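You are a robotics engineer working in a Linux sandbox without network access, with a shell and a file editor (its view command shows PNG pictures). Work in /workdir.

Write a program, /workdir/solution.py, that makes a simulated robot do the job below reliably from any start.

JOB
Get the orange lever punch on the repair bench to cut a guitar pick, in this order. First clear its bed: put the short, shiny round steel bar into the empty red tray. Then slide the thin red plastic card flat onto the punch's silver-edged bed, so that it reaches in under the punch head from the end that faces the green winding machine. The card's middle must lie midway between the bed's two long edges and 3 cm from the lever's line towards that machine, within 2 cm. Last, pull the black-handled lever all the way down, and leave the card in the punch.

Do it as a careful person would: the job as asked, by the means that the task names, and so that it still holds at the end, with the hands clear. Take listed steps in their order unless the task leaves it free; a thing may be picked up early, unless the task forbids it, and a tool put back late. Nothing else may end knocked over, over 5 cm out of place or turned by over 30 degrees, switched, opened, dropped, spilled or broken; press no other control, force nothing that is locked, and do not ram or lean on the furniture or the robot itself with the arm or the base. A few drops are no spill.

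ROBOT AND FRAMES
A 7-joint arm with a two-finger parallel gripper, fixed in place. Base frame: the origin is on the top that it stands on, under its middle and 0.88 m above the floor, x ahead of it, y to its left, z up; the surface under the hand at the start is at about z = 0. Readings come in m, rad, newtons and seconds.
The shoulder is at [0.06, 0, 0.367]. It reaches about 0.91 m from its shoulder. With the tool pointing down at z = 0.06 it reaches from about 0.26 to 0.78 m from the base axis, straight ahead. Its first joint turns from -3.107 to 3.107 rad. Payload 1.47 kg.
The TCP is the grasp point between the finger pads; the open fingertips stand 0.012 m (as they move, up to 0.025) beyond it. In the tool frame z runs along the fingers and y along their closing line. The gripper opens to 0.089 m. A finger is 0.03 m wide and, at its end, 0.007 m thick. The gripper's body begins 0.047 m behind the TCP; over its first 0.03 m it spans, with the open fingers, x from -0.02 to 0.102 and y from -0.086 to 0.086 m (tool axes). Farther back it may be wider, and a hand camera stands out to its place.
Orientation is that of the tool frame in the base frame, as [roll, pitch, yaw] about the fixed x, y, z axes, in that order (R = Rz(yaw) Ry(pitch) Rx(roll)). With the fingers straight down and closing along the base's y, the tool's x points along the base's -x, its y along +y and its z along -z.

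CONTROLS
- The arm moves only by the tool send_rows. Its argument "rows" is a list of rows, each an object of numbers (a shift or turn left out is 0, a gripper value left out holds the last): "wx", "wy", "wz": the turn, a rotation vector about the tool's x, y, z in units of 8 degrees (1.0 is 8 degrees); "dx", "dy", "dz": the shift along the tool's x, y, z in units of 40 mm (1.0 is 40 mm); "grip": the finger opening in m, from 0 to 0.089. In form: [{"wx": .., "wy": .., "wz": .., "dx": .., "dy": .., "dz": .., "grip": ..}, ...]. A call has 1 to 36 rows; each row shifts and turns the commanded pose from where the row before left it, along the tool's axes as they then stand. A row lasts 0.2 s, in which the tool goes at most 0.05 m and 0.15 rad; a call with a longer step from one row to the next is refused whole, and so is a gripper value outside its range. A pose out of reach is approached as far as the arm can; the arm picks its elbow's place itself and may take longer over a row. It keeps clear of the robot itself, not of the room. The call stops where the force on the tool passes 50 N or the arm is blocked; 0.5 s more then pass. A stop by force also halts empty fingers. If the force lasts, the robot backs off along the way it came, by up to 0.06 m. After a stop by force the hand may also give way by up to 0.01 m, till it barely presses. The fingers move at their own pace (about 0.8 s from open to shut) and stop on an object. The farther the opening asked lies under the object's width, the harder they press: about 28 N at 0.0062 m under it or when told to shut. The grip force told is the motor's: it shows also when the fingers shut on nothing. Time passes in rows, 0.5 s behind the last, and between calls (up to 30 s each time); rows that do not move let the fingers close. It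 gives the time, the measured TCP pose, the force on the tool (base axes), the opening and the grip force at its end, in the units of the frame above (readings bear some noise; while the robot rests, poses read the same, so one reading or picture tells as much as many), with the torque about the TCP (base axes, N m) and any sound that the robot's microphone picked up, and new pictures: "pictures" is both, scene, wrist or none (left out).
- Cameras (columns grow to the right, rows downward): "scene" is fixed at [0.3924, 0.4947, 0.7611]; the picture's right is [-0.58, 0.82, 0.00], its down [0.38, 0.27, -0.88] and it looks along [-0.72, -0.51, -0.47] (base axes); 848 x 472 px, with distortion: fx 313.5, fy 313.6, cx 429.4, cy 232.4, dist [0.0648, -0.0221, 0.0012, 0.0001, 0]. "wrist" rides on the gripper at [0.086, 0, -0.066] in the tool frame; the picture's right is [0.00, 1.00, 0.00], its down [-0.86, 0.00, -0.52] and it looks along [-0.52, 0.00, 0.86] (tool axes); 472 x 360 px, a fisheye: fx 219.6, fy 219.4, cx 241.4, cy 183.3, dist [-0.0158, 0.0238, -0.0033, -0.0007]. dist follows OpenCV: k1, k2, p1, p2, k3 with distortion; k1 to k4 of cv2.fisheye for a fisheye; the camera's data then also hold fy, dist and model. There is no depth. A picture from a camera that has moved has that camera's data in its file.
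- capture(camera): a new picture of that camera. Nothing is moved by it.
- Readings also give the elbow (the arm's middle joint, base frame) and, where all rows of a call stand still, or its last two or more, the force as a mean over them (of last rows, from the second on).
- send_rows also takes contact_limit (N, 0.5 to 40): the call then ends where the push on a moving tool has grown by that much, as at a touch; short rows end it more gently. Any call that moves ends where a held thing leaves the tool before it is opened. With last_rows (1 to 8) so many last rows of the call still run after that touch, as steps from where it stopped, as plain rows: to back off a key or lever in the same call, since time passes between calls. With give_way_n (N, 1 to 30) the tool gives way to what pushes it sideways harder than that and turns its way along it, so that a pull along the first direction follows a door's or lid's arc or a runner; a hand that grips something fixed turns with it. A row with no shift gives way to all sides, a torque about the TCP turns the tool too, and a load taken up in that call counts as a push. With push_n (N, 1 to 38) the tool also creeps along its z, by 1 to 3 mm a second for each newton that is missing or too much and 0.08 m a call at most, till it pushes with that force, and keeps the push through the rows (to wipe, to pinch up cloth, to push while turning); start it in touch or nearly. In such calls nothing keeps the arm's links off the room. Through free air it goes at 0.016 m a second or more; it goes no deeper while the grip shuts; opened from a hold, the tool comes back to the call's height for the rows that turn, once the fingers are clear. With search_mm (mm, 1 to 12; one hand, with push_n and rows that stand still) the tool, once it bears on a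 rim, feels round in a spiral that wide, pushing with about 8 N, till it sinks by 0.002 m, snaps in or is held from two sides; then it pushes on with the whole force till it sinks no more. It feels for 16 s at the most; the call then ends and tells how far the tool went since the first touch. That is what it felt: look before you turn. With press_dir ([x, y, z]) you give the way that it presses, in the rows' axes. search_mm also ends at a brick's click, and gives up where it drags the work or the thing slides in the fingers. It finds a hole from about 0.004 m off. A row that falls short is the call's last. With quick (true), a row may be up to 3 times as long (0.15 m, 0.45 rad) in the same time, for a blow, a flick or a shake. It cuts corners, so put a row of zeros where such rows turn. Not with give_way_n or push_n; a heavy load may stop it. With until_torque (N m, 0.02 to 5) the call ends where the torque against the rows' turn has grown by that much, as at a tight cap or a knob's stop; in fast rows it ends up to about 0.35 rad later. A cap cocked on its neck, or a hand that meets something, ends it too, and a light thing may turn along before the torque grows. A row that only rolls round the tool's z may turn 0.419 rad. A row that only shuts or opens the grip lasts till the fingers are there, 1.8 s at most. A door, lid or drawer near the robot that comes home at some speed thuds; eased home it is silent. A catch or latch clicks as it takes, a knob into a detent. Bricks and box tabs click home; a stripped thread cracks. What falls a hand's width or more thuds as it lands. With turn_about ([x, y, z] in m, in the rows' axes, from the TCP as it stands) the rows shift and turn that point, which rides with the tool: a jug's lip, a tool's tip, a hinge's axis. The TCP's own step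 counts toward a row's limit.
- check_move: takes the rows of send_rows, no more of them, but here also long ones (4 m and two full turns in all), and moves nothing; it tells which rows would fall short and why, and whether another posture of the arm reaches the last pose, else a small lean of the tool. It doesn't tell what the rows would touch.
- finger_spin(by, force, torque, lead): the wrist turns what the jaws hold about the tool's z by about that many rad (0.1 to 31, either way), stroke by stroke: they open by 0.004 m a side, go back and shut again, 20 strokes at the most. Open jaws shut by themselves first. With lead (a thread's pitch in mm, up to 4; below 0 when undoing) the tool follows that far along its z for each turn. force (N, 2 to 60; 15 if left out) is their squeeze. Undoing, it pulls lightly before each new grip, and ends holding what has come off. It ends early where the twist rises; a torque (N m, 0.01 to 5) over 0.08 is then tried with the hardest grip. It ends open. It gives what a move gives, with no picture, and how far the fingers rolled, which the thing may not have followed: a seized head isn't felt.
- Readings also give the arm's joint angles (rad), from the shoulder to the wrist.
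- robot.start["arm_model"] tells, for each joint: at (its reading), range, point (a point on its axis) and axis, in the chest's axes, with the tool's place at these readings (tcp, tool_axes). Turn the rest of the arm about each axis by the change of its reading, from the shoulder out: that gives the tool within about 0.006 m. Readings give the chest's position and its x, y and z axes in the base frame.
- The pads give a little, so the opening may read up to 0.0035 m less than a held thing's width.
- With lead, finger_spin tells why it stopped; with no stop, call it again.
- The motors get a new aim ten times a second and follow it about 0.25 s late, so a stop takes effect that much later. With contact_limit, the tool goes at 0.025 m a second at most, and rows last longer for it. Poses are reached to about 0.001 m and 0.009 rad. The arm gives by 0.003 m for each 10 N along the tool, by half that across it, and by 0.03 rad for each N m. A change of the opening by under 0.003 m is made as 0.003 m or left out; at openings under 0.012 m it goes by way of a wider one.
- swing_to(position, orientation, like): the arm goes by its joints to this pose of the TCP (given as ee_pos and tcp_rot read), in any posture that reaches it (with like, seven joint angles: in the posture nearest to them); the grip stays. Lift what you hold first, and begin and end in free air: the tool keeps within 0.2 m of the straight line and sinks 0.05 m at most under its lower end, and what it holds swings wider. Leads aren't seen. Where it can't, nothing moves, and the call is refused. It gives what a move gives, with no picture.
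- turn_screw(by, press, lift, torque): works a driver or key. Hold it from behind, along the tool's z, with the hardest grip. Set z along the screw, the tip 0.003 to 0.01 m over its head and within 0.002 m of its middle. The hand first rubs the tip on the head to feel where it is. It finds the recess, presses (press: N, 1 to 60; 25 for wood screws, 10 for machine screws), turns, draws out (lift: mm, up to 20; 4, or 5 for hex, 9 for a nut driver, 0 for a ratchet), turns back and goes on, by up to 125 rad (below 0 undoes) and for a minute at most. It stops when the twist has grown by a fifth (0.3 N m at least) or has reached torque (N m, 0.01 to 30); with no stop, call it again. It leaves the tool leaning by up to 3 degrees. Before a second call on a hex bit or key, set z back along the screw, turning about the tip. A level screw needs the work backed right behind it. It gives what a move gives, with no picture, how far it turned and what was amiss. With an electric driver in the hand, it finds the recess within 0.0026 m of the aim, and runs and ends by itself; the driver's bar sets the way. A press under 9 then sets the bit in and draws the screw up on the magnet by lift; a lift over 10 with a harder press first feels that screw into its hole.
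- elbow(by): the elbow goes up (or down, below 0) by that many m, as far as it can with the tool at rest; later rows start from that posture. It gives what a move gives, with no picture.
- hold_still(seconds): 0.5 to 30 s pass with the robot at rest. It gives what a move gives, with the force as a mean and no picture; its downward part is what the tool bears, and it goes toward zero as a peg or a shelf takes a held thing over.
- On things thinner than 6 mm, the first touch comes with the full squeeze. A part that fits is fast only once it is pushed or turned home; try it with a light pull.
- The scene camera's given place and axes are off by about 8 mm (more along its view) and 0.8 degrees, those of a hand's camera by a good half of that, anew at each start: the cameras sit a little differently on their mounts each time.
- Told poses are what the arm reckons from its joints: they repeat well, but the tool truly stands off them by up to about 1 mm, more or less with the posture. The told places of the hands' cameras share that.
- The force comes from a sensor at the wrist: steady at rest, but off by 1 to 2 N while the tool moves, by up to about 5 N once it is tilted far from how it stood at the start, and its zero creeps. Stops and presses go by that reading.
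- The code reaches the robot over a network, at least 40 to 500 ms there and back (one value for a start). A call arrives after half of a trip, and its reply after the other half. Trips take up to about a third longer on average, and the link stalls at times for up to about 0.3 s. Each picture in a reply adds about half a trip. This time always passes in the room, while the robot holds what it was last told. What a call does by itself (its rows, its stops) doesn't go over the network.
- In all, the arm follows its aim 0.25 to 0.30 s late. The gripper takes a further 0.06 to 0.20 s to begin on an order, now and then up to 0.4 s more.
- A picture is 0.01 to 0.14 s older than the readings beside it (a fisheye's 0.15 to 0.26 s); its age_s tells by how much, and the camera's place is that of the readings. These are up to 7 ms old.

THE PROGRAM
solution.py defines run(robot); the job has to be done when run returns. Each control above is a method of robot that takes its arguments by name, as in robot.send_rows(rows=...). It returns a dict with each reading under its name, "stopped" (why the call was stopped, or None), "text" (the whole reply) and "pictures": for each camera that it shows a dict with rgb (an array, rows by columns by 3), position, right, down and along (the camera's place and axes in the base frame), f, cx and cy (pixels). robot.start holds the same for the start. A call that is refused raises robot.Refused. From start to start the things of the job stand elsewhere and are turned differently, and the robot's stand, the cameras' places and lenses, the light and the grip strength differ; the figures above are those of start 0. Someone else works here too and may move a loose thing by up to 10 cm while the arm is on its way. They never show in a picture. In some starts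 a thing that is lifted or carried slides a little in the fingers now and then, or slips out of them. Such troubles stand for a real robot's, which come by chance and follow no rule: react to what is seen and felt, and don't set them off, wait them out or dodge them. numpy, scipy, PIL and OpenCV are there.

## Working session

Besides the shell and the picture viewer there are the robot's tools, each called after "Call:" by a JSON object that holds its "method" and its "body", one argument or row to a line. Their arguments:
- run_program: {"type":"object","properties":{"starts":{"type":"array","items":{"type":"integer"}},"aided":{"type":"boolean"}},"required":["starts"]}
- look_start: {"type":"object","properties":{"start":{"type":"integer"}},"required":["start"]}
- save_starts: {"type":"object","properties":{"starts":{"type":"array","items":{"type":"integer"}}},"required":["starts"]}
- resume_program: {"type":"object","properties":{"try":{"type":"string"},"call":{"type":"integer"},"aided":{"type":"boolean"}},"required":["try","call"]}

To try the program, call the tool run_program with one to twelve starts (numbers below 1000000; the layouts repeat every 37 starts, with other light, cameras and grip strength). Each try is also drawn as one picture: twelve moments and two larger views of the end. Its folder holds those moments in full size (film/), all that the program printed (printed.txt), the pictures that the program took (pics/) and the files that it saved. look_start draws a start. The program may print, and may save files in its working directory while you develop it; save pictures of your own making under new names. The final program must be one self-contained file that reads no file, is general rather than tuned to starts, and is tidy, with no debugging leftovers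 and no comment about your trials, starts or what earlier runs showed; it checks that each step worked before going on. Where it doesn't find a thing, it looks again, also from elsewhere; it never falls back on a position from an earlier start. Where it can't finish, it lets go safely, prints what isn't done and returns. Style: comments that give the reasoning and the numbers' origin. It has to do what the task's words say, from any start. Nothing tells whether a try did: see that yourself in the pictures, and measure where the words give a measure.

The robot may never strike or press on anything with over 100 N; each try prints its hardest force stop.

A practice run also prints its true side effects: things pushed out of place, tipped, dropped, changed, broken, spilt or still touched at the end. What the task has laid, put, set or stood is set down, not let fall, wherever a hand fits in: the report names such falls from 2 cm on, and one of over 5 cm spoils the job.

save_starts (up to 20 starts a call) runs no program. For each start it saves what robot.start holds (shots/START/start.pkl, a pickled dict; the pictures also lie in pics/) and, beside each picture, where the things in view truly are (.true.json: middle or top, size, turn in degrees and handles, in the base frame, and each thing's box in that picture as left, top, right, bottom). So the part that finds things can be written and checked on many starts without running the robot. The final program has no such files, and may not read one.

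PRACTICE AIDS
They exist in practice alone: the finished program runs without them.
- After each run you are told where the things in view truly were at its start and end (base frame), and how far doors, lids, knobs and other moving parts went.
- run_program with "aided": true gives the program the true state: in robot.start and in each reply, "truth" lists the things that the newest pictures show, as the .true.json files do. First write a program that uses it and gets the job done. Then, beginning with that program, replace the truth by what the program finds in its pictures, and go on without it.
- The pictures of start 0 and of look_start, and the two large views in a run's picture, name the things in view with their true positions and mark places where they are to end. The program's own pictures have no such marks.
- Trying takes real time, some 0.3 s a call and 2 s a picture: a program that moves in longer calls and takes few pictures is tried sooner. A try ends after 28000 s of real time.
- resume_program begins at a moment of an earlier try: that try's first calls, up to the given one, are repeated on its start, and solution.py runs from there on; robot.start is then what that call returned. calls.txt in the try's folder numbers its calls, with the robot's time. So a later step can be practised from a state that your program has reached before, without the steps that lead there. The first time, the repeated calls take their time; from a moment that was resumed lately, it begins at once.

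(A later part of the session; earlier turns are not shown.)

```bash
cd /workdir && ls && wc -l src/*.py && cat mk.sh && cat src/e_job.py
```

```text
c1.py
c2.py
c3.py
crop.py
ed.py
env.py
f2.py
f3.py
f4.py
fake.py
k1.py
k2.py
k3.py
k4.py
k5.py
k6.py
k7.py
kin.py
lg.sh
lib0.py
log.txt
m1.py
m2.py
m3.py
mk.sh
p1.py
p2.py
p3.py
p4.py
p5.py
par.sh
pics
pt.py
runs
sheet.py
shots
solution.py
src
src_bak1
start0
tab.py
v
   64 src/a_geom.py
  205 src/b_see.py
  185 src/c_model.py
  205 src/d_motion.py
  572 src/e_job.py
   18 src/log.py
   23 src/t0.py
   67 src/t1.py
   97 src/t2.py
   15 src/t3.py
   10 src/t4.py
   14 src/t5.py
   33 src/t6.py
 1508 total
#!/bin/sh
cd /workdir; cat src/a_geom.py src/c_model.py src/log.py src/d_motion.py src/b_see.py src/e_job.py "$@" > solution.py


# ---------------------------------------------------------------- the job

CAMERA = np.array([0.086, 0.0, -0.066])   # in the tool frame
FLOORS = ("bench", "foot", "bed", "winder foot")
# 30 mm from the lever's line is asked for; the silver edge lets the card's middle come to 29 mm.
CARD_GOAL = np.array([0.026, 0.0, BLOCK[5]])
# A grip on the bar: the tool's place and axes in the bar's frame, the gap, and the bar as balls in the tool's.
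Hold = namedtuple("Hold", "tcp axes width balls")


def lip_pose(lip, ahead, slope, gap):
    """One finger above the other, pointing ahead and down by slope degrees, the lower pad's front edge at lip."""
    axes = tool_axes(ahead * np.cos(np.radians(slope)) - UP * np.sin(np.radians(slope)), UP)
    return lip + axes[:, 1] * gap / 2 - axes[:, 2] * finger_reach(gap), axes, gap


class Job:
    def __init__(self, robot):
        self.robot, self.hand = robot, Hand(robot)
        self.eyes = Eyes(self.hand)
        self.bar = self.card = None   # where each was last known to be
        self.hold = None              # the grip on the bar
        self.card_touched = False

    room = property(lambda self: self.hand.room)
    punch = property(lambda self: self.hand.room.punch)
    card_goal = property(lambda self: Place(*self.punch.to_base(CARD_GOAL)[:2], self.punch.yaw, BLOCK[5]))

    # ---- looking

    def look_from(self, tcp, camera_side, lean=0.0):
        """A picture from a place in the punch's frame, the fingers down."""
        axes = tool_axes(-UP, np.cross(-UP, camera_side)) @ turn([0, 1, 0], lean)
        self.hand.travel([(self.punch.to_base(tcp), self.punch.axes @ axes)])
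        return self.eyes.view(wide=True)

    def overview(self):
        return self.look_from([0.07, 0.20, 0.28], [0, 1, 0], lean=0.25)

    def bed_view(self, end=1):
        """From the bed's end the lever does not hide it."""
        return self.look_from([0.09 * end, 0.02, 0.20], [end, 0, 0])

    def look_at(self, point, whim=0.0):
        """A picture from above a point, past whatever stands near it, or None; whim makes for another side."""
        hand = self.hand

        def plan(yaw, back, height):
            side = heading(self.punch.yaw + yaw)
            poses = [(point + back * side + height * UP, tool_axes(-UP, np.cross(-UP, side)))]
            sight = np.linspace([*CAMERA, 0], [-back, 0, height, 0.045], 10)[:-1]
            if hand.leeway(poses, hand.balls(0.08)) > 0.02:
                return 30 * max(0, -hand.leeway(poses, sight, FLOORS + ("tray", "tin"))), poses

        options = [(3 * (back + height) + whim * hand.random.random(), yaw, back, height) for yaw, back, height
                   in product(np.radians(np.arange(0, 360, 45)), (0.0, 0.05, 0.09, 0.14), (0.16, 0.22))]
        if best := hand.choose(options, plan):
            hand.travel(best[1])
            return self.eyes.view(wide=True)

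    def seek(self, locate, near, name):
        """Find a thing: where it was, again from another side, then all over the bench."""
        around = [self.punch.to_base([x, y, 0]) for x, y in
                  ((0.08, 0), (-0.08, 0), (0.08, 0.2), (-0.13, 0.2), (0.15, 0.38), (0.3, 0.2), (-0.22, 0),
                   (0.17, -0.07), (0.35, 0.4))]
        spots = [near, near] + sorted(around, key=lambda spot: np.linalg.norm(spot - near))
        for tries, spot in enumerate(spots):
            view = self.look_at(spot, whim=0.6 * (tries == 1))
            found = view and locate(view, spot, 0.16)
            if found and np.linalg.norm((found.origin - spot)[:2]) > 0.05:   # it is measured best from above
                view = self.look_at(found.origin)
                found = locate(view, found.origin, 0.08) if view else found
            if found:
                return found
        raise Trouble(f"the {name} is nowhere to be seen")

    def first_look(self):
        """The punch's rough place and a view of it: from the start, or else from higher up and other sides."""
        hand, pictures, start_axes = self.hand, self.robot.start["pictures"], self.hand.axes
        for angle in (None, 0.0, 1.2, -1.2):
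            if angle is not None:
                # Near the arm's own base and high up the hand is clear of anything on the bench.
                high = 0.33 * unit(hand.tcp * [1, 1, 0]) + 0.53 * UP
                hand.follow([(hand.tcp + 0.03 * UP, hand.axes), (high, hand.axes), (high, turn(UP, angle) @ start_axes)])
                pictures = {name: self.robot.capture(camera=name)["pictures"][name] for name in ("scene", "wrist")}
            scene, wrist = View(pictures["scene"]), View(pictures["wrist"])
            punch, score = find_punch([scene, wrist])
            LOG(hand, 'first', score)
            if score > 0.45:   # one good picture gives about 0.5
                return punch, wrist
        raise Trouble("the punch is nowhere to be seen")

    def survey(self):
        """Find the punch, from three sides of it how the hand's camera truly sits, then the tray and the card."""
        hand, eyes = self.hand, self.eyes
        punch, first = self.first_look()
        hand.room = Room(punch)
        hand.grip(0.04)
        front = self.overview()
        self.room.punch = fit(punch, [(view, view.warmth, FOOT, False) for view in (first, front)], 0.03, eyes.mount)[0]
        views = [front, self.bed_view(-1), self.bed_view(1)]
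        marks = [(view, view.warmth, box, box is RIM) for view in views for box in (FOOT, RIM)]
        self.room.punch, mount, share = fit(self.punch, marks, 0.012, eyes.mount, calibrate=True)
        LOG(hand, 'punch', self.punch.origin, np.degrees(self.punch.yaw), share, mount)
        if share < 0.35:   # about half of the outlines show in these pictures
            raise Trouble("the punch's outline does not fit")
        eyes.mount, hand.margin = mount, 0.025
        eyes.balance(front)
        front, middle = View(front.picture, eyes.mount, eyes.cast, front.hidden), self.punch.to_base([0.05, 0.27, 0])
        self.room.tray = eyes.tray(front, middle, 0.33) or self.seek(eyes.tray, middle, "tray")
        self.note_card(eyes.card(front, middle, 0.33) or self.seek(eyes.card, middle, "card"))
        self.bar = Place(*self.punch.to_base(CARD_GOAL)[:2], 0, BLOCK[5])

    def note_card(self, card):
        """The tin is hidden under the card, which lies on its middle until the fingers have moved it."""
        tin = self.room.tin
        if card.origin[2] == TIN[5]:
            if not (tin and self.card_touched) or np.linalg.norm((card.origin - tin.origin)[:2]) > 0.04:
                self.room.tin = Place(*card.origin[:2], card.yaw)
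        self.card = card

    # ---- sliding things

    def drag(self, start, end, push):
        """Touch a thing in one pose, and take it along to the other with that many newtons on it:
        the pads grip it better than what it lies on does."""
        hand = self.hand
        hand.follow([(start[0] + 0.008 * UP, start[1])], 0.06)
        reading = max(1.0, push + hand.force[2])   # the sensor's zero changes with the hand's tilt
        if not hand.shift(-0.016 * UP, 0.015, contact_limit=2):
            raise Trouble("the fingers found nothing to slide")
        rise = (hand.tcp[2] - start[0][2]) * UP
        hand.follow([hand.aim, hand.aim, (end[0] + rise, end[1])], 0.02,
                    push_n=reading, press_dir=(hand.axes.T @ -UP).tolist())
        hand.shift(0.012 * UP, 0.06)

    def slide(self, place, goal, box, push):
        """Slide and turn a thing to a Place nearby, under one edge of the shut fingertips."""
        hand = self.hand
        goal = Place(*goal.origin[:2], place.yaw + wrap(goal.yaw - place.yaw, np.pi), place.origin[2])
        # A round thing is touched a little behind its top, so that the fingers cannot slip off in front.
        behind = -0.2 * box[5] * np.sign(place.to_local(goal.origin)[1])

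        def plan(offset, yaw, slope, roll):
            axes = lip_pose(0, heading(yaw), slope, 0)[1] @ turn(UP, roll)
            edge = axes @ [*(-np.sign(axes[2, :2].round(2)) * [0.015, 0.007]), finger_reach(0)]   # the lowest
            start, end = ((at.to_base([offset, behind, box[5]] - edge), at.axes @ axes) for at in (place, goal))
            poses = [(start[0] - 0.03 * start[1][:, 2] + 0.008 * UP, start[1]), start, end,
                     (end[0] + 0.012 * UP, end[1])]
            if (leeway := hand.leeway(poses, hand_balls(0), FLOORS)) > 0.003:
                leeway = min(leeway, hand.leeway(poses[1:3], hand_balls(0)) + 0.008)
                if leeway > 0.003:
                    return 80 * max(0, 0.012 - leeway), poses

        # The long edge steers a thing best.
        options = [(20 * abs(offset) + 0.2 * abs(np.sin(yaw)) + 0.01 * abs(slope - 60) + 0.5 * abs(np.sin(roll)),
                    offset, yaw, slope, roll)
                   for offset, yaw, slope, roll in product(np.arange(-2, 3) * box[1] / 3, np.radians(np.arange(0, 360, 30)),
                                                           (35, 45, 60, 75), np.radians([0, 90, 180, 270]))]
        _, poses = hand.choose(options, plan) or fail("no room to slide it")
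        hand.grip(0)
        hand.travel(poses)
        self.drag(*poses[1:3], push)

    # ---- the bar

    def bar_grasp(self):
        """The best grip on the bar, across it or end to end, leaning as the lever demands both here and
        at the tray. A grip across it may be twisted against it: the pads turn the bar as they shut."""
        hand, bar, rests = self.hand, self.bar, {}
        local, on_bed = self.punch.to_local(bar.origin), bar.origin[2] == BLOCK[5]
        spare = BAR[5] / 2 - (0.0045 if on_bed else 0.002)   # the fingers pass over the 3 mm silver edge

        def plan(endwise, twist, offset, roll, pitch, side):
            held = turn(UP, bar.yaw + twist)
            closing, pads = (held[:, 0], held[:, 1]) if endwise else (held[:, 1], held[:, 0])
            width = 2 * BAR[1 if endwise else 3]
            opening = 0.087 if endwise else width / np.cos(twist) + 0.03 * np.tan(abs(twist)) + 0.016
            lean = turn(pads, roll) @ turn(closing, pitch)
            axes = tool_axes(lean @ -UP, side * lean @ closing)
            (x_rise, y_rise, z_rise), z = axes[2], axes[:, 2]
            # A leaning pad holds with its lower corner, as deep as the floor lets it.
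            corner = np.clip(0.018 * x_rise, -0.009, 0.009)
            depth = (spare - (0.015 - abs(corner)) * abs(x_rise) - (width / 2 + 0.009) * abs(y_rise)) / -z_rise
            middle = bar.to_base([0, 0, BAR[5] / 2])
            spot = middle + offset * bar.axes[:, int(endwise)]
            tcp, middle = spot + corner * axes[:, 0] + (depth - finger_reach(width)) * z, spot - offset * pads
            load = np.array([(*(middle + x * held[:, 0] - tcp) @ axes, 0.012) for x in np.linspace(-0.025, 0.025, 5)])
            hold = Hold((tcp - middle) @ held, held.T @ axes, width, load)
            end = np.sign(local[0] - 0.03 * z @ self.punch.axes[:, 0])   # out from under the lever, the way it leans
            away = on_bed * end * max(0.0, 0.06 - end * local[0]) * self.punch.axes[:, 0]
            poses = [(tcp + move, axes) for move in (-0.06 * z, 0, 0.008 * UP, 0.008 * UP + away, 0.03 * UP + away)]
            leeway = hand.leeway(poses[:2], hand_balls(opening), FLOORS)
            if leeway > 0.003:
                leeway = min(leeway, hand.leeway(poses[1:2], hand_balls(opening)) + 0.008,
                             hand.leeway(poses[2:], np.vstack([hand_balls(width), load]), FLOORS + ("tray",)))
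            if leeway > 0.003:
                kind = endwise, pitch * side   # grips that lean alike are about as easy to set down
                if kind not in rests:
                    rests[kind] = (self.bar_rest(hold) or [10.0])[0]
                cramped = max(0, spare - depth) + max(0, 0.010 - leeway)
                return 80 * cramped + 0.3 * rests[kind], poses, opening, hold, cramped > 0.005 or abs(roll) > 0

        grips = [(False, *grip) for grip in product(np.radians([0, -15, 15, -30, 30, -45, 45]),
                                                    (0, -0.01, 0.01, -0.02, 0.02), (0, -0.12, 0.12))]
        grips += [(True, 0, offset, 0) for offset in (0, -0.004, 0.004, -0.008, 0.008)]
        options = [(0.3 * endwise + 0.5 * abs(twist) + (80 if endwise else 20) * abs(offset) + 2 * abs(roll)
                    + 0.4 * abs(pitch), endwise, twist, offset, roll, pitch, side)
                   for (endwise, twist, offset, roll), pitch, side
                   in product(grips, np.radians([0, -12, 12, -22, 22, -32, 32, -44, 44, -56, 56]), (-1, 1))]
        return hand.choose(options, plan)

    def free_bar(self):
        """Slide the bar to where the hand has more room round it."""
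        room, bar = self.room, self.bar
        body = np.array([(x, 0, 0.016, 0.011) for x in np.linspace(-0.025, 0.025, 5)])
        above = np.array([(0, 0, 0.035, 0.03), (0, 0, 0.08, 0.06), (0, 0, 0.16, 0.07)])

        def gap(balls, points):
            gaps = room.gaps(carried(balls, points, bar.axes))
            return np.min([gap for name, gap in gaps.items() if name != "odds and ends"], 0)

        steps = np.arange(-0.05, 0.051, 0.005)
        goals = grid(Place(*bar.origin[:2], self.punch.yaw), steps, steps, bar.origin[2]).reshape(-1, 3)
        way = np.linalg.norm(goals - bar.origin, axis=1)
        allowed = (way > 0.008) & (gap(body, (goals + bar.origin) / 2) > -0.003) & (gap(body, goals) > -0.001)
        if bar.origin[2] == BLOCK[5]:   # well inside the bed's edges
            allowed &= (np.abs(self.punch.to_local(goals)[:, :2]) < [0.055, 0.008]).all(1)
        worth = np.minimum(gap(above, goals + 0.03 * UP), 0.0) + np.minimum(gap(body, goals), 0.005) - 0.2 * way
        goal = Place(*goals[np.argmax(np.where(allowed, worth, -np.inf))][:2], bar.yaw, bar.origin[2])
        if not allowed.any():
            raise Trouble("the bar is hemmed in")
        LOG(self.hand, 'free', self.punch.to_local(goal.origin))
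        self.slide(bar, goal, BAR, 5)
        self.bar = self.seek(self.eyes.bar, goal.origin, "bar")

    def bar_moved(self):
        """A last look between the fingers, which may hide the bar."""
        seen = self.eyes.bar(self.eyes.view(), self.bar.origin, 0.12)
        return seen and not seen.near(self.bar, 0.009, 0.2)
< truncated lines 302-335 >
... return hold._replace(tcp=hold.tcp - sunk, balls=hold.balls + [*(sunk @ axes), 0])

    def pick_bar(self):
        hand, freed = self.hand, False
        for _ in range(6):
            grasp = self.bar_grasp()
            _, poses, opening, hold, poor = grasp or (None,) * 5
            if not grasp or (poor and not freed):
                freed = True
                self.free_bar()
                continue
            hand.grip(opening)
            hand.travel(poses)
            if not self.bar_moved():
                if hand.follow(poses[1:2], 0.025, contact_limit=4):
                    if np.linalg.norm(hand.tcp - poses[1][0]) > 0.004:
                        raise Trouble("the fingers met something on the way to the bar")
                    hand.shift(0.001 * UP)
                if not self.bar_moved():
                    break
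                hand.follow(poses[:1], 0.06)
            self.bar = self.seek(self.eyes.bar, self.bar.origin, "bar")
        else:
            raise Trouble("the bar cannot be got at")
        self.shut_on_bar(hold.width)
        self.hold = self.grip_deeper(hold) if hold.width < BAR[1] else hold
        hand.load = self.hold.balls
        hand.follow([(hand.aim[0] + 0.008 * UP, hand.aim[1])] + poses[3:], 0.06)

    def bar_rest(self, hold):
        """The best way to set the held bar down in the tray, which may lie under the handle:
        its cost, and the poses above and in the tray."""
        hand, tray = self.hand, self.room.tray
        balls = np.vstack([hand_balls(hold.width + 0.010), hold.balls])

        def plan(yaw, roll, x, y, slant):
            bar_axes = turn(UP, tray.yaw + yaw) @ turn([1, 0, 0], roll)
            tcp, axes = tray.to_base([x, y, TRAY_WALL + BAR[5] / 2]) + bar_axes @ hold.tcp, bar_axes @ hold.axes
            # A rolled finger may come to the floor before the bar does, and leave it a few mm to fall.
            fall = max(0, TRAY_WALL - 0.002 - (carried(balls, tcp, axes) @ [0, 0, 1, -1]).min())
            tcp += fall * UP
            poses = [(tcp + 0.045 * (UP - slant * axes[:, 2] * [1, 1, 0]), axes), (tcp, axes)]
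            if fall < 0.014 and (leeway := hand.leeway(poses, balls, ("bench",))) > 0.004:
                return 0.5 * (1 + axes[2, 2]) + 60 * fall + 80 * max(0, 0.014 - leeway), poses

        options = [(0.5 * abs(roll) + 4 * np.hypot(x, y) + 0.1 * slant, yaw, roll, x, y, slant)
                   for yaw, roll, x, y, slant in product(np.radians(np.arange(0, 360, 15)), np.arange(-4, 5) * 0.2,
                                                         (0, -0.018, 0.018), (0, -0.018, 0.018), (0, 1))]
        return hand.choose(options, plan)

    def put_bar(self):
        hand, room = self.hand, self.room
        for _ in range(4):
            _, poses = self.bar_rest(self.hold) or fail("no room to set the bar into the tray")
            hand.travel(poses)
            if self.eyes.tray_unmoved(self.eyes.view()):
                break
            planned, room.tray = room.tray, self.seek(self.eyes.tray, room.tray.origin, "tray")
            if room.tray.near(planned, 0.006, 0.1):
                hand.travel(poses)
                break
        else:
            raise Trouble("the tray does not stay put")
        floor, axes = poses[1]
        hand.follow([(floor - 0.004 * UP, axes)], 0.025, contact_limit=2.5)
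        if hand.tcp[2] > floor[2] + 0.022:
            raise Trouble("the bar met something above the tray")
        if hand.tcp[2] > floor[2] + 0.006:   # it has tipped in the fingers: pressing on levels it
            hand.follow([(floor, axes)], 0.015, contact_limit=10)
        self.bar = Place(*room.tray.origin[:2], 0, TRAY_WALL)
        hand.grip(hand.gap + 0.010)
        hand.load = hand.load[:0]
        hand.follow(poses[:1])

    def bar_in_tray(self):
        room = self.room
        self.bar = self.seek(self.eyes.bar, self.bar.origin, "bar")
        if self.bar.origin[2] == TRAY_WALL and not self.eyes.tray_unmoved(self.eyes.last):
            room.tray = self.seek(self.eyes.tray, room.tray.origin, "tray")
            self.bar.origin[2] = room.floor(self.bar.origin)
        return inset(room.tray.to_local(self.bar.to_base(corners(BAR))), TRAY).min() > -0.002

    def clear_bed(self):
        if not self.hand.holding:
            if self.bar_in_tray():
                return
            self.pick_bar()
        self.put_bar()
        if not self.bar_in_tray():
            raise Trouble("the bar is not in the tray")

    # ---- the card

    def card_lip(self, back, height, slope, gap=0.022):
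        """A pose at the card's end that is turned from the robot, measured from its middle and the bench."""
        ahead = self.card.axes[:, 0] * np.sign(self.card.axes[:, 0] @ self.punch.axes[:, 1])
        return lip_pose(self.card.origin * [1, 1, 0] - back * ahead + height * UP, ahead, slope, gap)

    def face_card(self):
        """Bring the hand over the card's end and measure the card from there."""
        hand = self.hand
        hand.grip(0.022)
        for _ in range(4):
            planned = self.card
            hand.travel([self.card_lip(0.03, 0.08, 42), self.card_lip(0.06, 0.01, 33)])
            seen = self.eyes.card(self.eyes.view(), planned.origin, 0.15)
            self.note_card(seen or self.seek(self.eyes.card, planned.origin, "card"))
            if seen and seen.near(planned, 0.015, 0.2):
                return
            hand.grip(0.022)
        raise Trouble("the card does not stay put")

    def pick_card(self):
        """Take the card by its faces. It overhangs its tin by 10 mm only, so it is first slid out."""
        hand, lip = self.hand, self.card_lip
        for _ in range(4):
            if self.card.origin[2] != TIN[5]:
                raise Trouble("the card is not on its tin")
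            self.face_card()
            # With its middle 22 mm off the tin's, the card still rests safely and overhangs by 32 mm.
            ahead = unit(lip(0, 0, 0)[1][:, 2])
            miss = (self.room.tin.origin - 0.022 * ahead - self.card.origin) * [1, 1, 0]
            if abs(miss @ ahead) < 0.005:
                break
            # The lower finger's outer edge lies 5 mm under its lip; it presses over the tin.
            tcp, axes, _ = lip(-0.016, TIN[5] + 0.006, 42)
            self.drag((tcp, axes), (tcp + miss, axes), 3)
            self.card_touched = True
            self.card = Place(*(self.card.origin + miss)[:2], self.card.yaw, TIN[5])
        else:
            raise Trouble("the card does not slide")
        # The lower finger's knuckle comes to the bench when its lip is at 7.5 mm.
        hand.follow([lip(0.06, 0.05, 33), lip(0.055, 0.016, 33)], 0.08)
        if hand.follow([lip(0.055, 0.0095, 33), lip(0.023, 0.0095, 33)], 0.025, contact_limit=6):
            raise Trouble("the finger met something on its way under the card")
        # The hand rises and levels while it shuts, so that the card is lifted and not pinched down on the tin.
        rise, level = lip(0.021, 0.020, 27)[:2], lip(0.019, 0.030, 19)[:2]
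        hand.follow([(*rise, 0), (*level, 0), (*level, 0)], 0.1)
        hand.grip(0)
        if not 0.0005 < hand.gap < 0.004:
            hand.grip(0.022)
            raise Trouble("the fingers missed the card")
        hand.load = np.array([(x, 0, z, 0.012) for x in (-0.018, 0.018) for z in (0.03, 0.055, 0.08)])
        hand.follow([lip(0.02, 0.06, 19, 0), lip(0.02, 0.12, 42, 0)], 0.06)

    def lay_card(self):
        """Set the card's front edge on the bed, slide it in, and lower its back on the lower finger."""
        hand, length, gap = self.hand, 2 * CARD[1], 0.014

        def lip(x, height, slope, gap):
            return lip_pose(self.punch.to_base([x, 0, height]), -self.punch.axes[:, 0], slope, gap)

        # The winder's crank lets the hand come no flatter than this.
        hand.travel([lip(0.08, 0.13, 50, 0), lip(0.07, 0.05, 58, gap)])
        hand.follow([lip(0.06, 0.10, 50, 0)], 0.06)
        hand.follow([lip(0.06, 0.07, 50, 0)], 0.012, contact_limit=1.5)
        height = (hand.tcp + hand.axes[:, 2] * finger_reach(0))[2]
        depth = length - (height - BLOCK[5]) / np.sin(np.radians(50))   # of the card between the pads
        front = CARD_GOAL[0] - length / 2 + 0.008   # it slides on by about this as its back comes down
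        LOG(hand, 'depth', depth)

        def under(tilt, slope, gap):
            tilt, down = np.radians([tilt, slope])
            return lip(front + length * np.cos(tilt) - depth * np.cos(down),
                       max(0.049, BLOCK[5] + length * np.sin(tilt) - depth * np.sin(down)), slope, gap)

        hand.follow([under(50, 50, 0)], 0.03)
        hand.grip(gap)
        hand.load = hand.load[:0]
        self.card = self.card_goal
        hand.follow([under(40, 53, gap), under(30, 56, gap), under(16, 58, gap), lip(0.085, 0.049, 62, gap)], 0.035)
        hand.follow([lip(0.09, 0.11, 65, gap)])

    def card_seated(self):
        """Look whether the card lies at its goal, and flat, which is inside the silver edge (to 1.5 mm)."""
        near = self.card_goal.origin
        self.note_card(self.eyes.card(self.bed_view(), near, 0.12) or self.seek(self.eyes.card, near, "card"))
        LOG(self.hand, 'miss', self.punch.to_local(self.card.origin) - CARD_GOAL, np.degrees(wrap(self.card.yaw - self.punch.yaw, np.pi)))
        inside = inset(self.punch.to_local(self.card.to_base(corners(CARD))), RECESS).min() > -0.0015
        return inside and self.card.near(self.card_goal, 0.006, 0.1)

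    def load_card(self):
        if self.hand.holding or self.card.origin[2] != BLOCK[5]:
            if not self.hand.holding:
                self.pick_card()
            self.lay_card()
        for _ in range(4):
            if self.card_seated():
                return
            if self.card.origin[2] != BLOCK[5]:
                break
            self.slide(self.card, self.card_goal, CARD, 3)
        raise Trouble("the card does not lie in its place")

    # ---- the lever

    def pull_lever(self):
        """Bear down on the handle with the shut fingertips across it: its spring is too strong for a grip's friction."""
        hand, punch = self.hand, self.punch
        y0, z0, y1, z1, radius = LEVER["handle"]
        along, down = unit([0, y1 - y0, z1 - z0]), unit([0, z1 - z0, y0 - y1])
        seat = np.array([0, y0 + y1, z0 + z1]) / 2 + 0.005 * along - (radius + finger_reach(0)) * down

        def pose(angle, side, above=0.0):
            swing = turn([-1, 0, 0], angle)
            return (punch.to_base(PIVOT + swing @ (seat - above * down - PIVOT)),
                    punch.axes @ swing @ tool_axes(down, side * along))

        def plan(side):
            return 0, [pose(0, side, 0.03), pose(STROKE / 2, side), pose(STROKE, side)], side

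        def reached():
            (_, y, z), (_, rest_y, rest_z) = punch.to_local(hand.tcp) - PIVOT, seat - PIVOT
            return np.arctan2(rest_z, rest_y) - np.arctan2(z, y)

        _, poses, side = hand.choose([(0, -1), (0, 1)], plan) or fail("no room to work the lever")
        hand.grip(0)
        hand.travel(poses)
        unloaded, angles = hand.force, []
        hand.follow([pose(angle, side) for angle in np.linspace(0, STROKE - 0.05, 8)], 0.04)
        # The arm gives under the load, so it goes on in steps of 2 mm (7 N against a stop) until the
        # lever has not followed two of them, or the push nears the robot's limit of 50 N.
        for angle in STROKE - 0.05 + 0.008 * np.arange(1, 20):
            hand.follow([pose(angle, side)], 0.02)
            angles.append(reached())
            push = np.linalg.norm(hand.force - unloaded)
            LOG(hand, 'lever', np.degrees(angle), np.degrees(reached()), push)
            if push > 41 or (len(angles) > 2 and angles[-1] - angles[-3] < 0.005):
                break
        hand.follow([pose(angle, side) for angle in np.linspace(STROKE, 0, 7)] + [pose(0, side, 0.04)], 0.06)
        if angles[-1] < STROKE - 0.05 or push < 8:   # the head meets the card a little short of the lever's own stop
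            raise Trouble("the lever did not go all the way down")

    def cut_pick(self):
        self.pull_lever()
        if not self.card_seated():
            self.load_card()
            raise Trouble("the card had moved, so the lever has to be pulled again")

    # ---- troubles

    def back_off(self):
        """After a trouble: out of whatever the fingers are in, the way that leaves most room."""
        hand = self.hand
        if len(hand.load):
            hand.grip(0)
        if not hand.holding:
            if len(hand.load):   # it has fallen, somewhere under the hand
                fallen = Place(*hand.tcp[:2], 0)
                self.bar, self.card = (fallen, self.card) if self.hold else (self.bar, fallen)
            hand.load, self.hold = hand.load[:0], None
        if hand.room:
            ways = [0.04 * unit(up * UP - back * hand.axes[:, 2]) for up, back in ((1, 0), (1, 1), (0, 1))]
            hand.shift(max(ways, key=lambda way: hand.leeway([(hand.tcp + way / 2, hand.axes),
                                                              (hand.tcp + way, hand.axes)], hand.balls())), 0.06)

    def give_up(self):
        """Set down what is held, on a free piece of the bench if there is a way to one."""
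        hand = self.hand
        if not hand.holding:
            return

        def plan(x, y):
            poses = [(self.punch.to_base([x, y, height]), hand.axes) for height in (0.15, 0.03)]
            if hand.leeway(poses, hand.balls(), ("bench",)) > 0.02:
                return 0, poses

        with suppress(Trouble, self.robot.Refused):
            spots = product(np.arange(-0.2, 0.21, 0.05), np.arange(0.1, 0.41, 0.05))
            hand.travel((hand.choose([(0, *spot) for spot in spots], plan) or fail("no free place"))[1])
        with suppress(Trouble, self.robot.Refused):
            hand.shift(-hand.tcp[2] * UP, 0.025, contact_limit=3)
            hand.grip(min(hand.gap + 0.02, 0.088))
            self.back_off()


def run(robot):
    job = Job(robot)
    steps = [(job.survey, "finding the punch and the loose things"), (job.clear_bed, "putting the bar into the tray"),
             (job.load_card, "sliding the card into the punch"), (job.cut_pick, "pulling the lever")]
    for number, (step, name) in enumerate(steps):
        for _ in range(5):
            try:
                step()
                break
            except (Trouble, robot.Refused) as trouble:
                print(f"{name}: {trouble}"[:150])
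                LOG(job.hand, 'TROUBLE', str(trouble)[:100])
                with suppress(Trouble, robot.Refused):
                    job.back_off()
        else:
            job.give_up()
            print("Not done:", "; ".join(name for _, name in steps[number:]))
            return
    with suppress(Trouble, robot.Refused):
        job.overview()   # from there the hand is clear of everything
    print("Done.")
```

```bash
cd /workdir && sed -n 228,275p src/e_job.py; cat src/a_geom.py src/c_model.py src/log.py
```

```text
        allowed = (way > 0.008) & (gap(body, (goals + bar.origin) / 2) > -0.003) & (gap(body, goals) > -0.001)
        if bar.origin[2] == BLOCK[5]:   # well inside the bed's edges
            allowed &= (np.abs(self.punch.to_local(goals)[:, :2]) < [0.055, 0.008]).all(1)
        worth = np.minimum(gap(above, goals + 0.03 * UP), 0.0) + np.minimum(gap(body, goals), 0.005) - 0.2 * way
        goal = Place(*goals[np.argmax(np.where(allowed, worth, -np.inf))][:2], bar.yaw, bar.origin[2])
        if not allowed.any():
            raise Trouble("the bar is hemmed in")
        LOG(self.hand, 'free', self.punch.to_local(goal.origin))
        self.slide(bar, goal, BAR, 5)
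        self.bar = self.seek(self.eyes.bar, goal.origin, "bar")

    def bar_moved(self):
        """A last look between the fingers, which may hide the bar."""
        seen = self.eyes.bar(self.eyes.view(), self.bar.origin, 0.12)
        return seen and not seen.near(self.bar, 0.009, 0.2)

    def shut_on_bar(self, width):
        """Slowly, for the bar to turn, and at first no farther than gives the full squeeze: empty
        fingers would reach down as they shut."""
        hand, opening = self.hand, self.hand.opening
        gaps = np.linspace(opening, width - 0.0065, int((opening - width) / 0.007) + 2)
        hand.follow([(*hand.aim, gap) for gap in gaps[:-1]])
        for gap in (gaps[-1], 0):
            hand.grip(gap)
            if abs(hand.gap - width) > 0.004:
                hand.grip(opening)
                raise Trouble("the fingers missed the bar")

    def grip_deeper(self, hold):
        """Once the bar is square between the pads they fit inside the silver edge, and can take it
        again from right down on its floor: 9 mm under its middle instead of 5."""
        hand, (tcp, axes), gap = self.hand, self.hand.aim, hold.width + 0.005
        if self.bar.origin[2] == BLOCK[5]:
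            tips = self.punch.to_local(tcp + [(x, y, finger_reach(gap)) for x in (-0.015, 0.015)
                                              for y in (-gap / 2 - 0.007, gap / 2 + 0.007)] @ axes.T)[:, :2]
            limit = np.array(RECESS[1::2]) - 0.002
            inside = tcp + self.punch.axes[:, :2] @ np.clip(0, -limit - tips.min(0), limit - tips.max(0))
            leeway = hand.leeway([(inside + 0.004 * UP, axes), (inside - 0.004 * UP, axes)],
                                 np.vstack([hand_balls(gap), hold.balls]), FLOORS)
            LOG(hand, 'deeper', (inside - tcp) @ self.punch.axes, leeway)
            if leeway > 0.003 and np.linalg.norm(inside - tcp) > 0.001:
                hand.follow([(tcp + 0.004 * UP, axes), (inside + 0.004 * UP, axes)], 0.04)
        hand.grip(gap)
        hand.shift(-0.012 * UP, 0.01, contact_limit=2)
        hand.shift(0.0007 * UP)
        self.shut_on_bar(hold.width)
        sunk = (tcp[2] - hand.tcp[2]) * UP
        LOG(hand, 'sunk', sunk[2])
from collections import namedtuple
from contextlib import suppress
from itertools import product

import cv2
import numpy as np
from scipy.optimize import least_squares
from scipy.spatial.transform import Rotation

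UP = np.array([0.0, 0.0, 1.0])


class Trouble(Exception):
    """A step that could not be done."""


def fail(reason):
    raise Trouble(reason)


# ---------------------------------------------------------------- geometry

def unit(v):
    v = np.asarray(v, float)
    return v / np.linalg.norm(v, axis=-1, keepdims=True)


def turn(axis, angle):
    return Rotation.from_rotvec(unit(axis) * angle).as_matrix()


def heading(angle):
    return np.array([np.cos(angle), np.sin(angle), 0.0])


def wrap(angle, period=2 * np.pi):
    return (angle + period / 2) % period - period / 2


def tool_axes(z, y):
    """Tool orientation with the fingers along z, closing as nearly as can be along y."""
    z = unit(z)
    y = unit(y - z * np.dot(y, z))
    return np.column_stack([np.cross(y, z), y, z])


class Place:
    """Where a thing lies: the point under its middle, and its turn about the vertical."""

    def __init__(self, x, y, yaw, floor=0.0):
        self.origin = np.array([x, y, floor])
        self.yaw = yaw
        self.axes = turn(UP, yaw)

    def to_base(self, local):
        return self.origin + np.asarray(local, float) @ self.axes.T

    def to_local(self, point):
        return (np.asarray(point, float) - self.origin) @ self.axes

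    def near(self, other, shift, angle):
        """Whether two oblong things lie alike."""
        return np.linalg.norm(self.origin - other.origin) < shift and abs(wrap(self.yaw - other.yaw, np.pi)) < angle


# ---------------------------------------------------------------- the robot's shape and the room's

def finger_reach(gap):
    """How far the fingertips stand beyond the TCP. Each finger rides on a 55 mm link,
    which gives the 12 mm (open) to 25 mm of the gripper's data."""
    return np.sqrt(0.055 ** 2 - (gap / 2 - 0.009) ** 2) - 0.030


def hand_balls(gap):
    """The hand as balls (x, y, z, radius) in the tool frame, sized from its pictures."""
    tip, balls = finger_reach(gap), []
    for side in (-1, 1):
        for out, back, r in ((0.0035, 0.004, 0.004), (0.0035, 0.012, 0.004), (0.006, 0.023, 0.006),
                             (0.008, 0.035, 0.008), (0.014, 0.047, 0.012), (0.031, 0.063, 0.013)):
            balls += [(x * min(0.011, 0.019 - r), side * (gap / 2 + out), tip - back, r) for x in (-1, 0, 1)]
        balls.append((0, side * (gap / 4 + 0.031), tip / 2 - 0.076, 0.013))
        for x in (-0.010, 0.010):
            balls += [(x, side * y, -0.056, 0.012) for y in (0.010, 0.026, 0.041)]
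        balls += [(0, side * 0.029, -0.075, 0.027), (0, side * 0.021, -0.100, 0.034),
                  (0, side * 0.012, -0.130, 0.040)]
        balls += [(0.088, side * 0.008, -0.078, 0.022), (-0.045, side * 0.010, -0.108, 0.024)]
    balls += [(0.060, 0, -0.100, 0.016), (0, 0, -0.170, 0.058), (0, 0, -0.210, 0.048), (0, 0, -0.245, 0.050)]
    return np.array(balls)


def carried(balls, tcp, axes):
    """Balls of the tool frame in the base frame, for one pose or many."""
    centres = np.asarray(tcp)[..., None, :] + balls[:, :3] @ np.swapaxes(axes, -1, -2)
    return np.concatenate([centres, np.broadcast_to(balls[:, 3:], centres[..., :1].shape)], -1)


class Arm:
    """Kinematics from robot.start["arm_model"]; all methods take many postures at once."""

    def __init__(self, start):
        model, chest = start["arm_model"], np.array(start["chest axes"]).T
        self.rest = np.array(model["at"])
        self.low, self.high = np.array(model["range"]).T
        self.points = start["chest position"] + np.array(model["point"]) @ chest.T
        self.axes = unit(np.array(model["axis"]) @ chest.T)
        self.tcp = start["chest position"] + chest @ model["tcp"]
        self.tool = Rotation.from_matrix(chest @ np.array(model["tool_axes"]).T).as_matrix()

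    def forward(self, q):
        """TCP, tool axes, and each joint's point and axis."""
        q = np.atleast_2d(q)
        rot, shift, points, axes = np.tile(np.eye(3), (len(q), 1, 1)), np.zeros((len(q), 3)), [], []
        for point, axis, angle in zip(self.points, self.axes, (q - self.rest).T):
            points.append(rot @ point + shift)
            axes.append(rot @ axis)
            rot = rot @ Rotation.from_rotvec(angle[:, None] * axis).as_matrix()
            shift = points[-1] - rot @ point
        return rot @ self.tcp + shift, rot @ self.tool, np.stack(points, 1), np.stack(axes, 1)

    def solve(self, position, axes, seeds, rounds=40):
        """Damped least squares from each seed: the postures, and which of them reach the pose."""
        q = np.array(np.atleast_2d(seeds), float)
        for _ in range(rounds):
            tcp, tool, points, joint_axes = self.forward(q)
            miss = np.hstack([position - tcp,
                              0.3 * Rotation.from_matrix(axes @ tool.transpose(0, 2, 1)).as_rotvec()])
            reached = np.linalg.norm(miss, axis=1) < 5e-4
            if reached.all():
                break
            jac = np.concatenate([np.cross(joint_axes, tcp[:, None] - points), 0.3 * joint_axes], 2)
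            gram = jac.transpose(0, 2, 1) @ jac + 1e-4 * np.eye(6)
            step = (jac @ np.linalg.solve(gram, miss[..., None]))[..., 0]
            step /= np.maximum(1, np.abs(step).max(1, keepdims=True) / 0.4)
            q = np.clip(q + step, self.low, self.high)
        return q, reached

    def balls(self, q):
        """The links from the upper arm to the wrist as balls (x, y, z, radius)."""
        _, _, points, axes = self.forward(q)
        shoulder, elbow, wrist = points[:, 1], points[:, 3], points[:, 5]
        balls = [((shoulder + elbow) / 2, 0.09)]
        for side in (-1, 1):
            balls += [(elbow + side * 0.05 * axes[:, 3], 0.07),
                      (wrist - 0.27 * axes[:, 4] + side * 0.03 * axes[:, 3], 0.06),
                      (wrist - 0.07 * axes[:, 4] + side * 0.035 * axes[:, 5], 0.05),
                      (wrist + side * 0.04 * axes[:, 5], 0.05)]
        balls += [(wrist - back * axes[:, 4], 0.055) for back in (0.13, 0.2)]
        return np.stack([np.c_[centre, np.full(len(centre), radius)] for centre, radius in balls], 1)

    def joint_room(self, q):
        return np.minimum(q - self.low, self.high - q).min(-1)


# The punch is bolted to the bench, so it and the furniture are given in the punch's own frame:
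# origin on the bench under the bed's middle, x along the bed towards the winder, y towards the
# handle. Boxes are (x0, x1, y0, y1, z0, z1), measured in rectified pictures.
BENCH = (-0.33, 1.50, -0.16, 0.56, -0.04, 0.0)
FOOT = (-0.075, 0.075, -0.14, 0.10, 0.0, 0.010)
BLOCK = (-0.075, 0.075, -0.05, 0.04, 0.0, 0.040)
RIM = (-0.074, 0.074, -0.032, 0.032, 0.043, 0.043)   # the middle of the silver edge's top
RECESS = (-0.072, 0.072, -0.0305, 0.0305)           # inside the silver edge
WINDER = (0.165, 0.43, -0.06, 0.08, 0.0, 0.016)
FURNITURE = {
    "bench": BENCH, "foot": FOOT, "bed": BLOCK, "winder foot": WINDER,
    "column": (-0.02, 0.02, -0.13, -0.05, 0.0, 0.125),
    "winder": (0.26, 0.39, -0.04, 0.06, 0.0, 0.135),
    "crank": (0.205, 0.26, -0.005, 0.025, 0.075, 0.152),
    "wall": (-1.50, 1.50, -0.50, -0.16, -0.10, 1.50),
    "window sill": (-0.20, 1.20, -0.30, -0.10, 0.31, 0.355),
    "record shelf": (-1.20, -0.30, -0.16, 0.16, 0.36, 0.40),
    "turntable": (-0.80, -0.33, -0.16, 0.30, -0.10, 0.03),
    "sponge": (0.16, 0.24, 0.165, 0.275, 0.0, 0.033),
    "tuner": (0.39, 0.53, 0.135, 0.245, 0.0, 0.045),
    "dauber and dish": (0.13, 0.30, 0.46, 0.53, 0.0, 0.06),
    "odds and ends": BENCH[:5] + (0.030,),   # small things lie about: long moves pass over them all
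}
# The raised lever as rods (y0, z0, y1, z1, radius) in the plane x = 0.
LEVER = {
    "lever arm": (-0.11, 0.13, 0.01, 0.13, 0.0125),
    "punch head": (0.008, 0.125, 0.026, 0.091, 0.012),
    "lever rod": (0.01, 0.13, 0.105, 0.172, 0.008),
    "handle": (0.105, 0.172, 0.182, 0.207, 0.015),
}
PIVOT = np.array([0.0, -0.09, 0.13])
STROKE = np.radians(27)
STAND = (-0.14, 0.145, -0.135, 0.20, 0.0, 0.10)   # the plate that carries the arm, in the base frame
# The loose things about their own middles, lying on z = 0.
BAR = (-0.035, 0.035, -0.011, 0.011, 0.0, 0.020)
TRAY = (-0.065, 0.065, -0.05, 0.05, 0.0, 0.030)
CARD = (-0.043, 0.043, -0.0275, 0.0275, 0.0, 0.001)
TIN = (-0.033, 0.033, -0.033, 0.033, 0.0, 0.021)
TRAY_WALL = 0.004   # its floor is as thick


def box_distance(points, box):
    beyond = [np.abs(points[..., axis] - (low + high) / 2) - (high - low) / 2
              for axis, (low, high) in enumerate(zip(box[::2], box[1::2]))]
    return np.sqrt(sum(np.maximum(part, 0) ** 2 for part in beyond)) + np.minimum(np.maximum.reduce(beyond), 0)


def rod_distance(points, a, b):
    along = np.clip((points - a) @ (b - a) / np.dot(b - a, b - a), 0, 1)
    return np.linalg.norm(points - a - along[..., None] * (b - a), axis=-1)


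def inset(points, box):
    """How far inside the box's outline the points lie, seen from above."""
    return -box_distance(np.asarray(points), box[:4])


def corners(box):
    return np.array([(x, y, box[4]) for x in box[:2] for y in box[2:4]])


class Room:
    """What stands around the punch, and how far balls (x, y, z, radius) are from it."""

    def __init__(self, punch):
        self.punch, self.tray, self.tin = punch, None, None

    def gaps(self, balls):
        """For each obstacle, the least gap to any of the balls."""
        centres = balls[..., :3]
        local = self.punch.to_local(centres)
        gaps = {name: box_distance(local, box) for name, box in FURNITURE.items()}
        for name, (y0, z0, y1, z1, radius) in LEVER.items():
            gaps[name] = rod_distance(local, np.array([0, y0, z0]), np.array([0, y1, z1])) - radius
        gaps["stand"] = box_distance(centres, STAND)
        if self.tin:
            gaps["tin"] = box_distance(self.tin.to_local(centres), TIN)
        if self.tray:
            inside = self.tray.to_local(centres)
            gaps["tray"] = np.hypot(np.maximum(np.abs(inset(inside, TRAY) - TRAY_WALL / 2) - TRAY_WALL / 2, 0),
                                    np.maximum(inside[..., 2] - TRAY[5], 0))
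        return {name: (gap - balls[..., 3]).min(-1) for name, gap in gaps.items()}

    def floor(self, point):
        """The height of what a thing at this point lies on."""
        if self.tray and inset(self.tray.to_local(point), TRAY) > 0:
            return TRAY_WALL
        local = self.punch.to_local(point)
        return next((box[5] for box in (BLOCK, FOOT, WINDER) if inset(local, box) > 0), 0.0)

    def lever_balls(self):
        balls = []
        for y0, z0, y1, z1, radius in LEVER.values():
            line = np.linspace([0, y0, z0], [0, y1, z1], int(np.hypot(y1 - y0, z1 - z0) / radius) + 2)
            balls += [(*point, radius) for point in self.punch.to_base(line)]
        return np.array(balls)


import sys, time
_LOGF = open('log.txt', 'w')
def LOG(hand, what, *a):
    n = hand.now; P = hand.room.punch if hand.room else Place(0, 0, 0)
    s = f"[{n['clock']:6.1f}] {what:6s}"
    if what == 'move':
        s += f" {np.round(P.to_local(hand.tcp), 4)} z{np.round(hand.axes[:, 2] @ P.axes, 2)} err {np.round((hand.tcp - hand.aim[0]) @ P.axes * 1000, 1)}"
        s += f" F {np.round(hand.force @ P.axes, 1)} gap {n['finger_gap']} q {np.round(hand.joints, 2)}"
        if n['stopped']: s += f" STOP {n['stopped'][:80]}"
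        extra = [l for l in n['text'].split('\n') if l != n['stopped'] and l.split(':')[0] not in ('clock','ee_pos','tcp_rot','ft_force','ft_torque','finger_gap','grasp_force','joint angles','elbow','chest position','chest axes','mean force',"joints allow a turn about the tool's z of")]
        s += ' ' + ' '.join(extra)[:150]
    elif what == 'see':
        s += f" {a[1][1]} at {np.round(P.to_local(a[0].origin), 4)} yaw {np.degrees(wrap(a[0].yaw - P.yaw, np.pi)):.1f} score {a[2]:.2f} share {a[3]:.2f}"
    else:
        s += ' ' + ' '.join(str(np.round(np.asarray(x, float), 4)) if not isinstance(x, str) else x for x in a)
    _LOGF.write(s + '\n'); _LOGF.flush()
```

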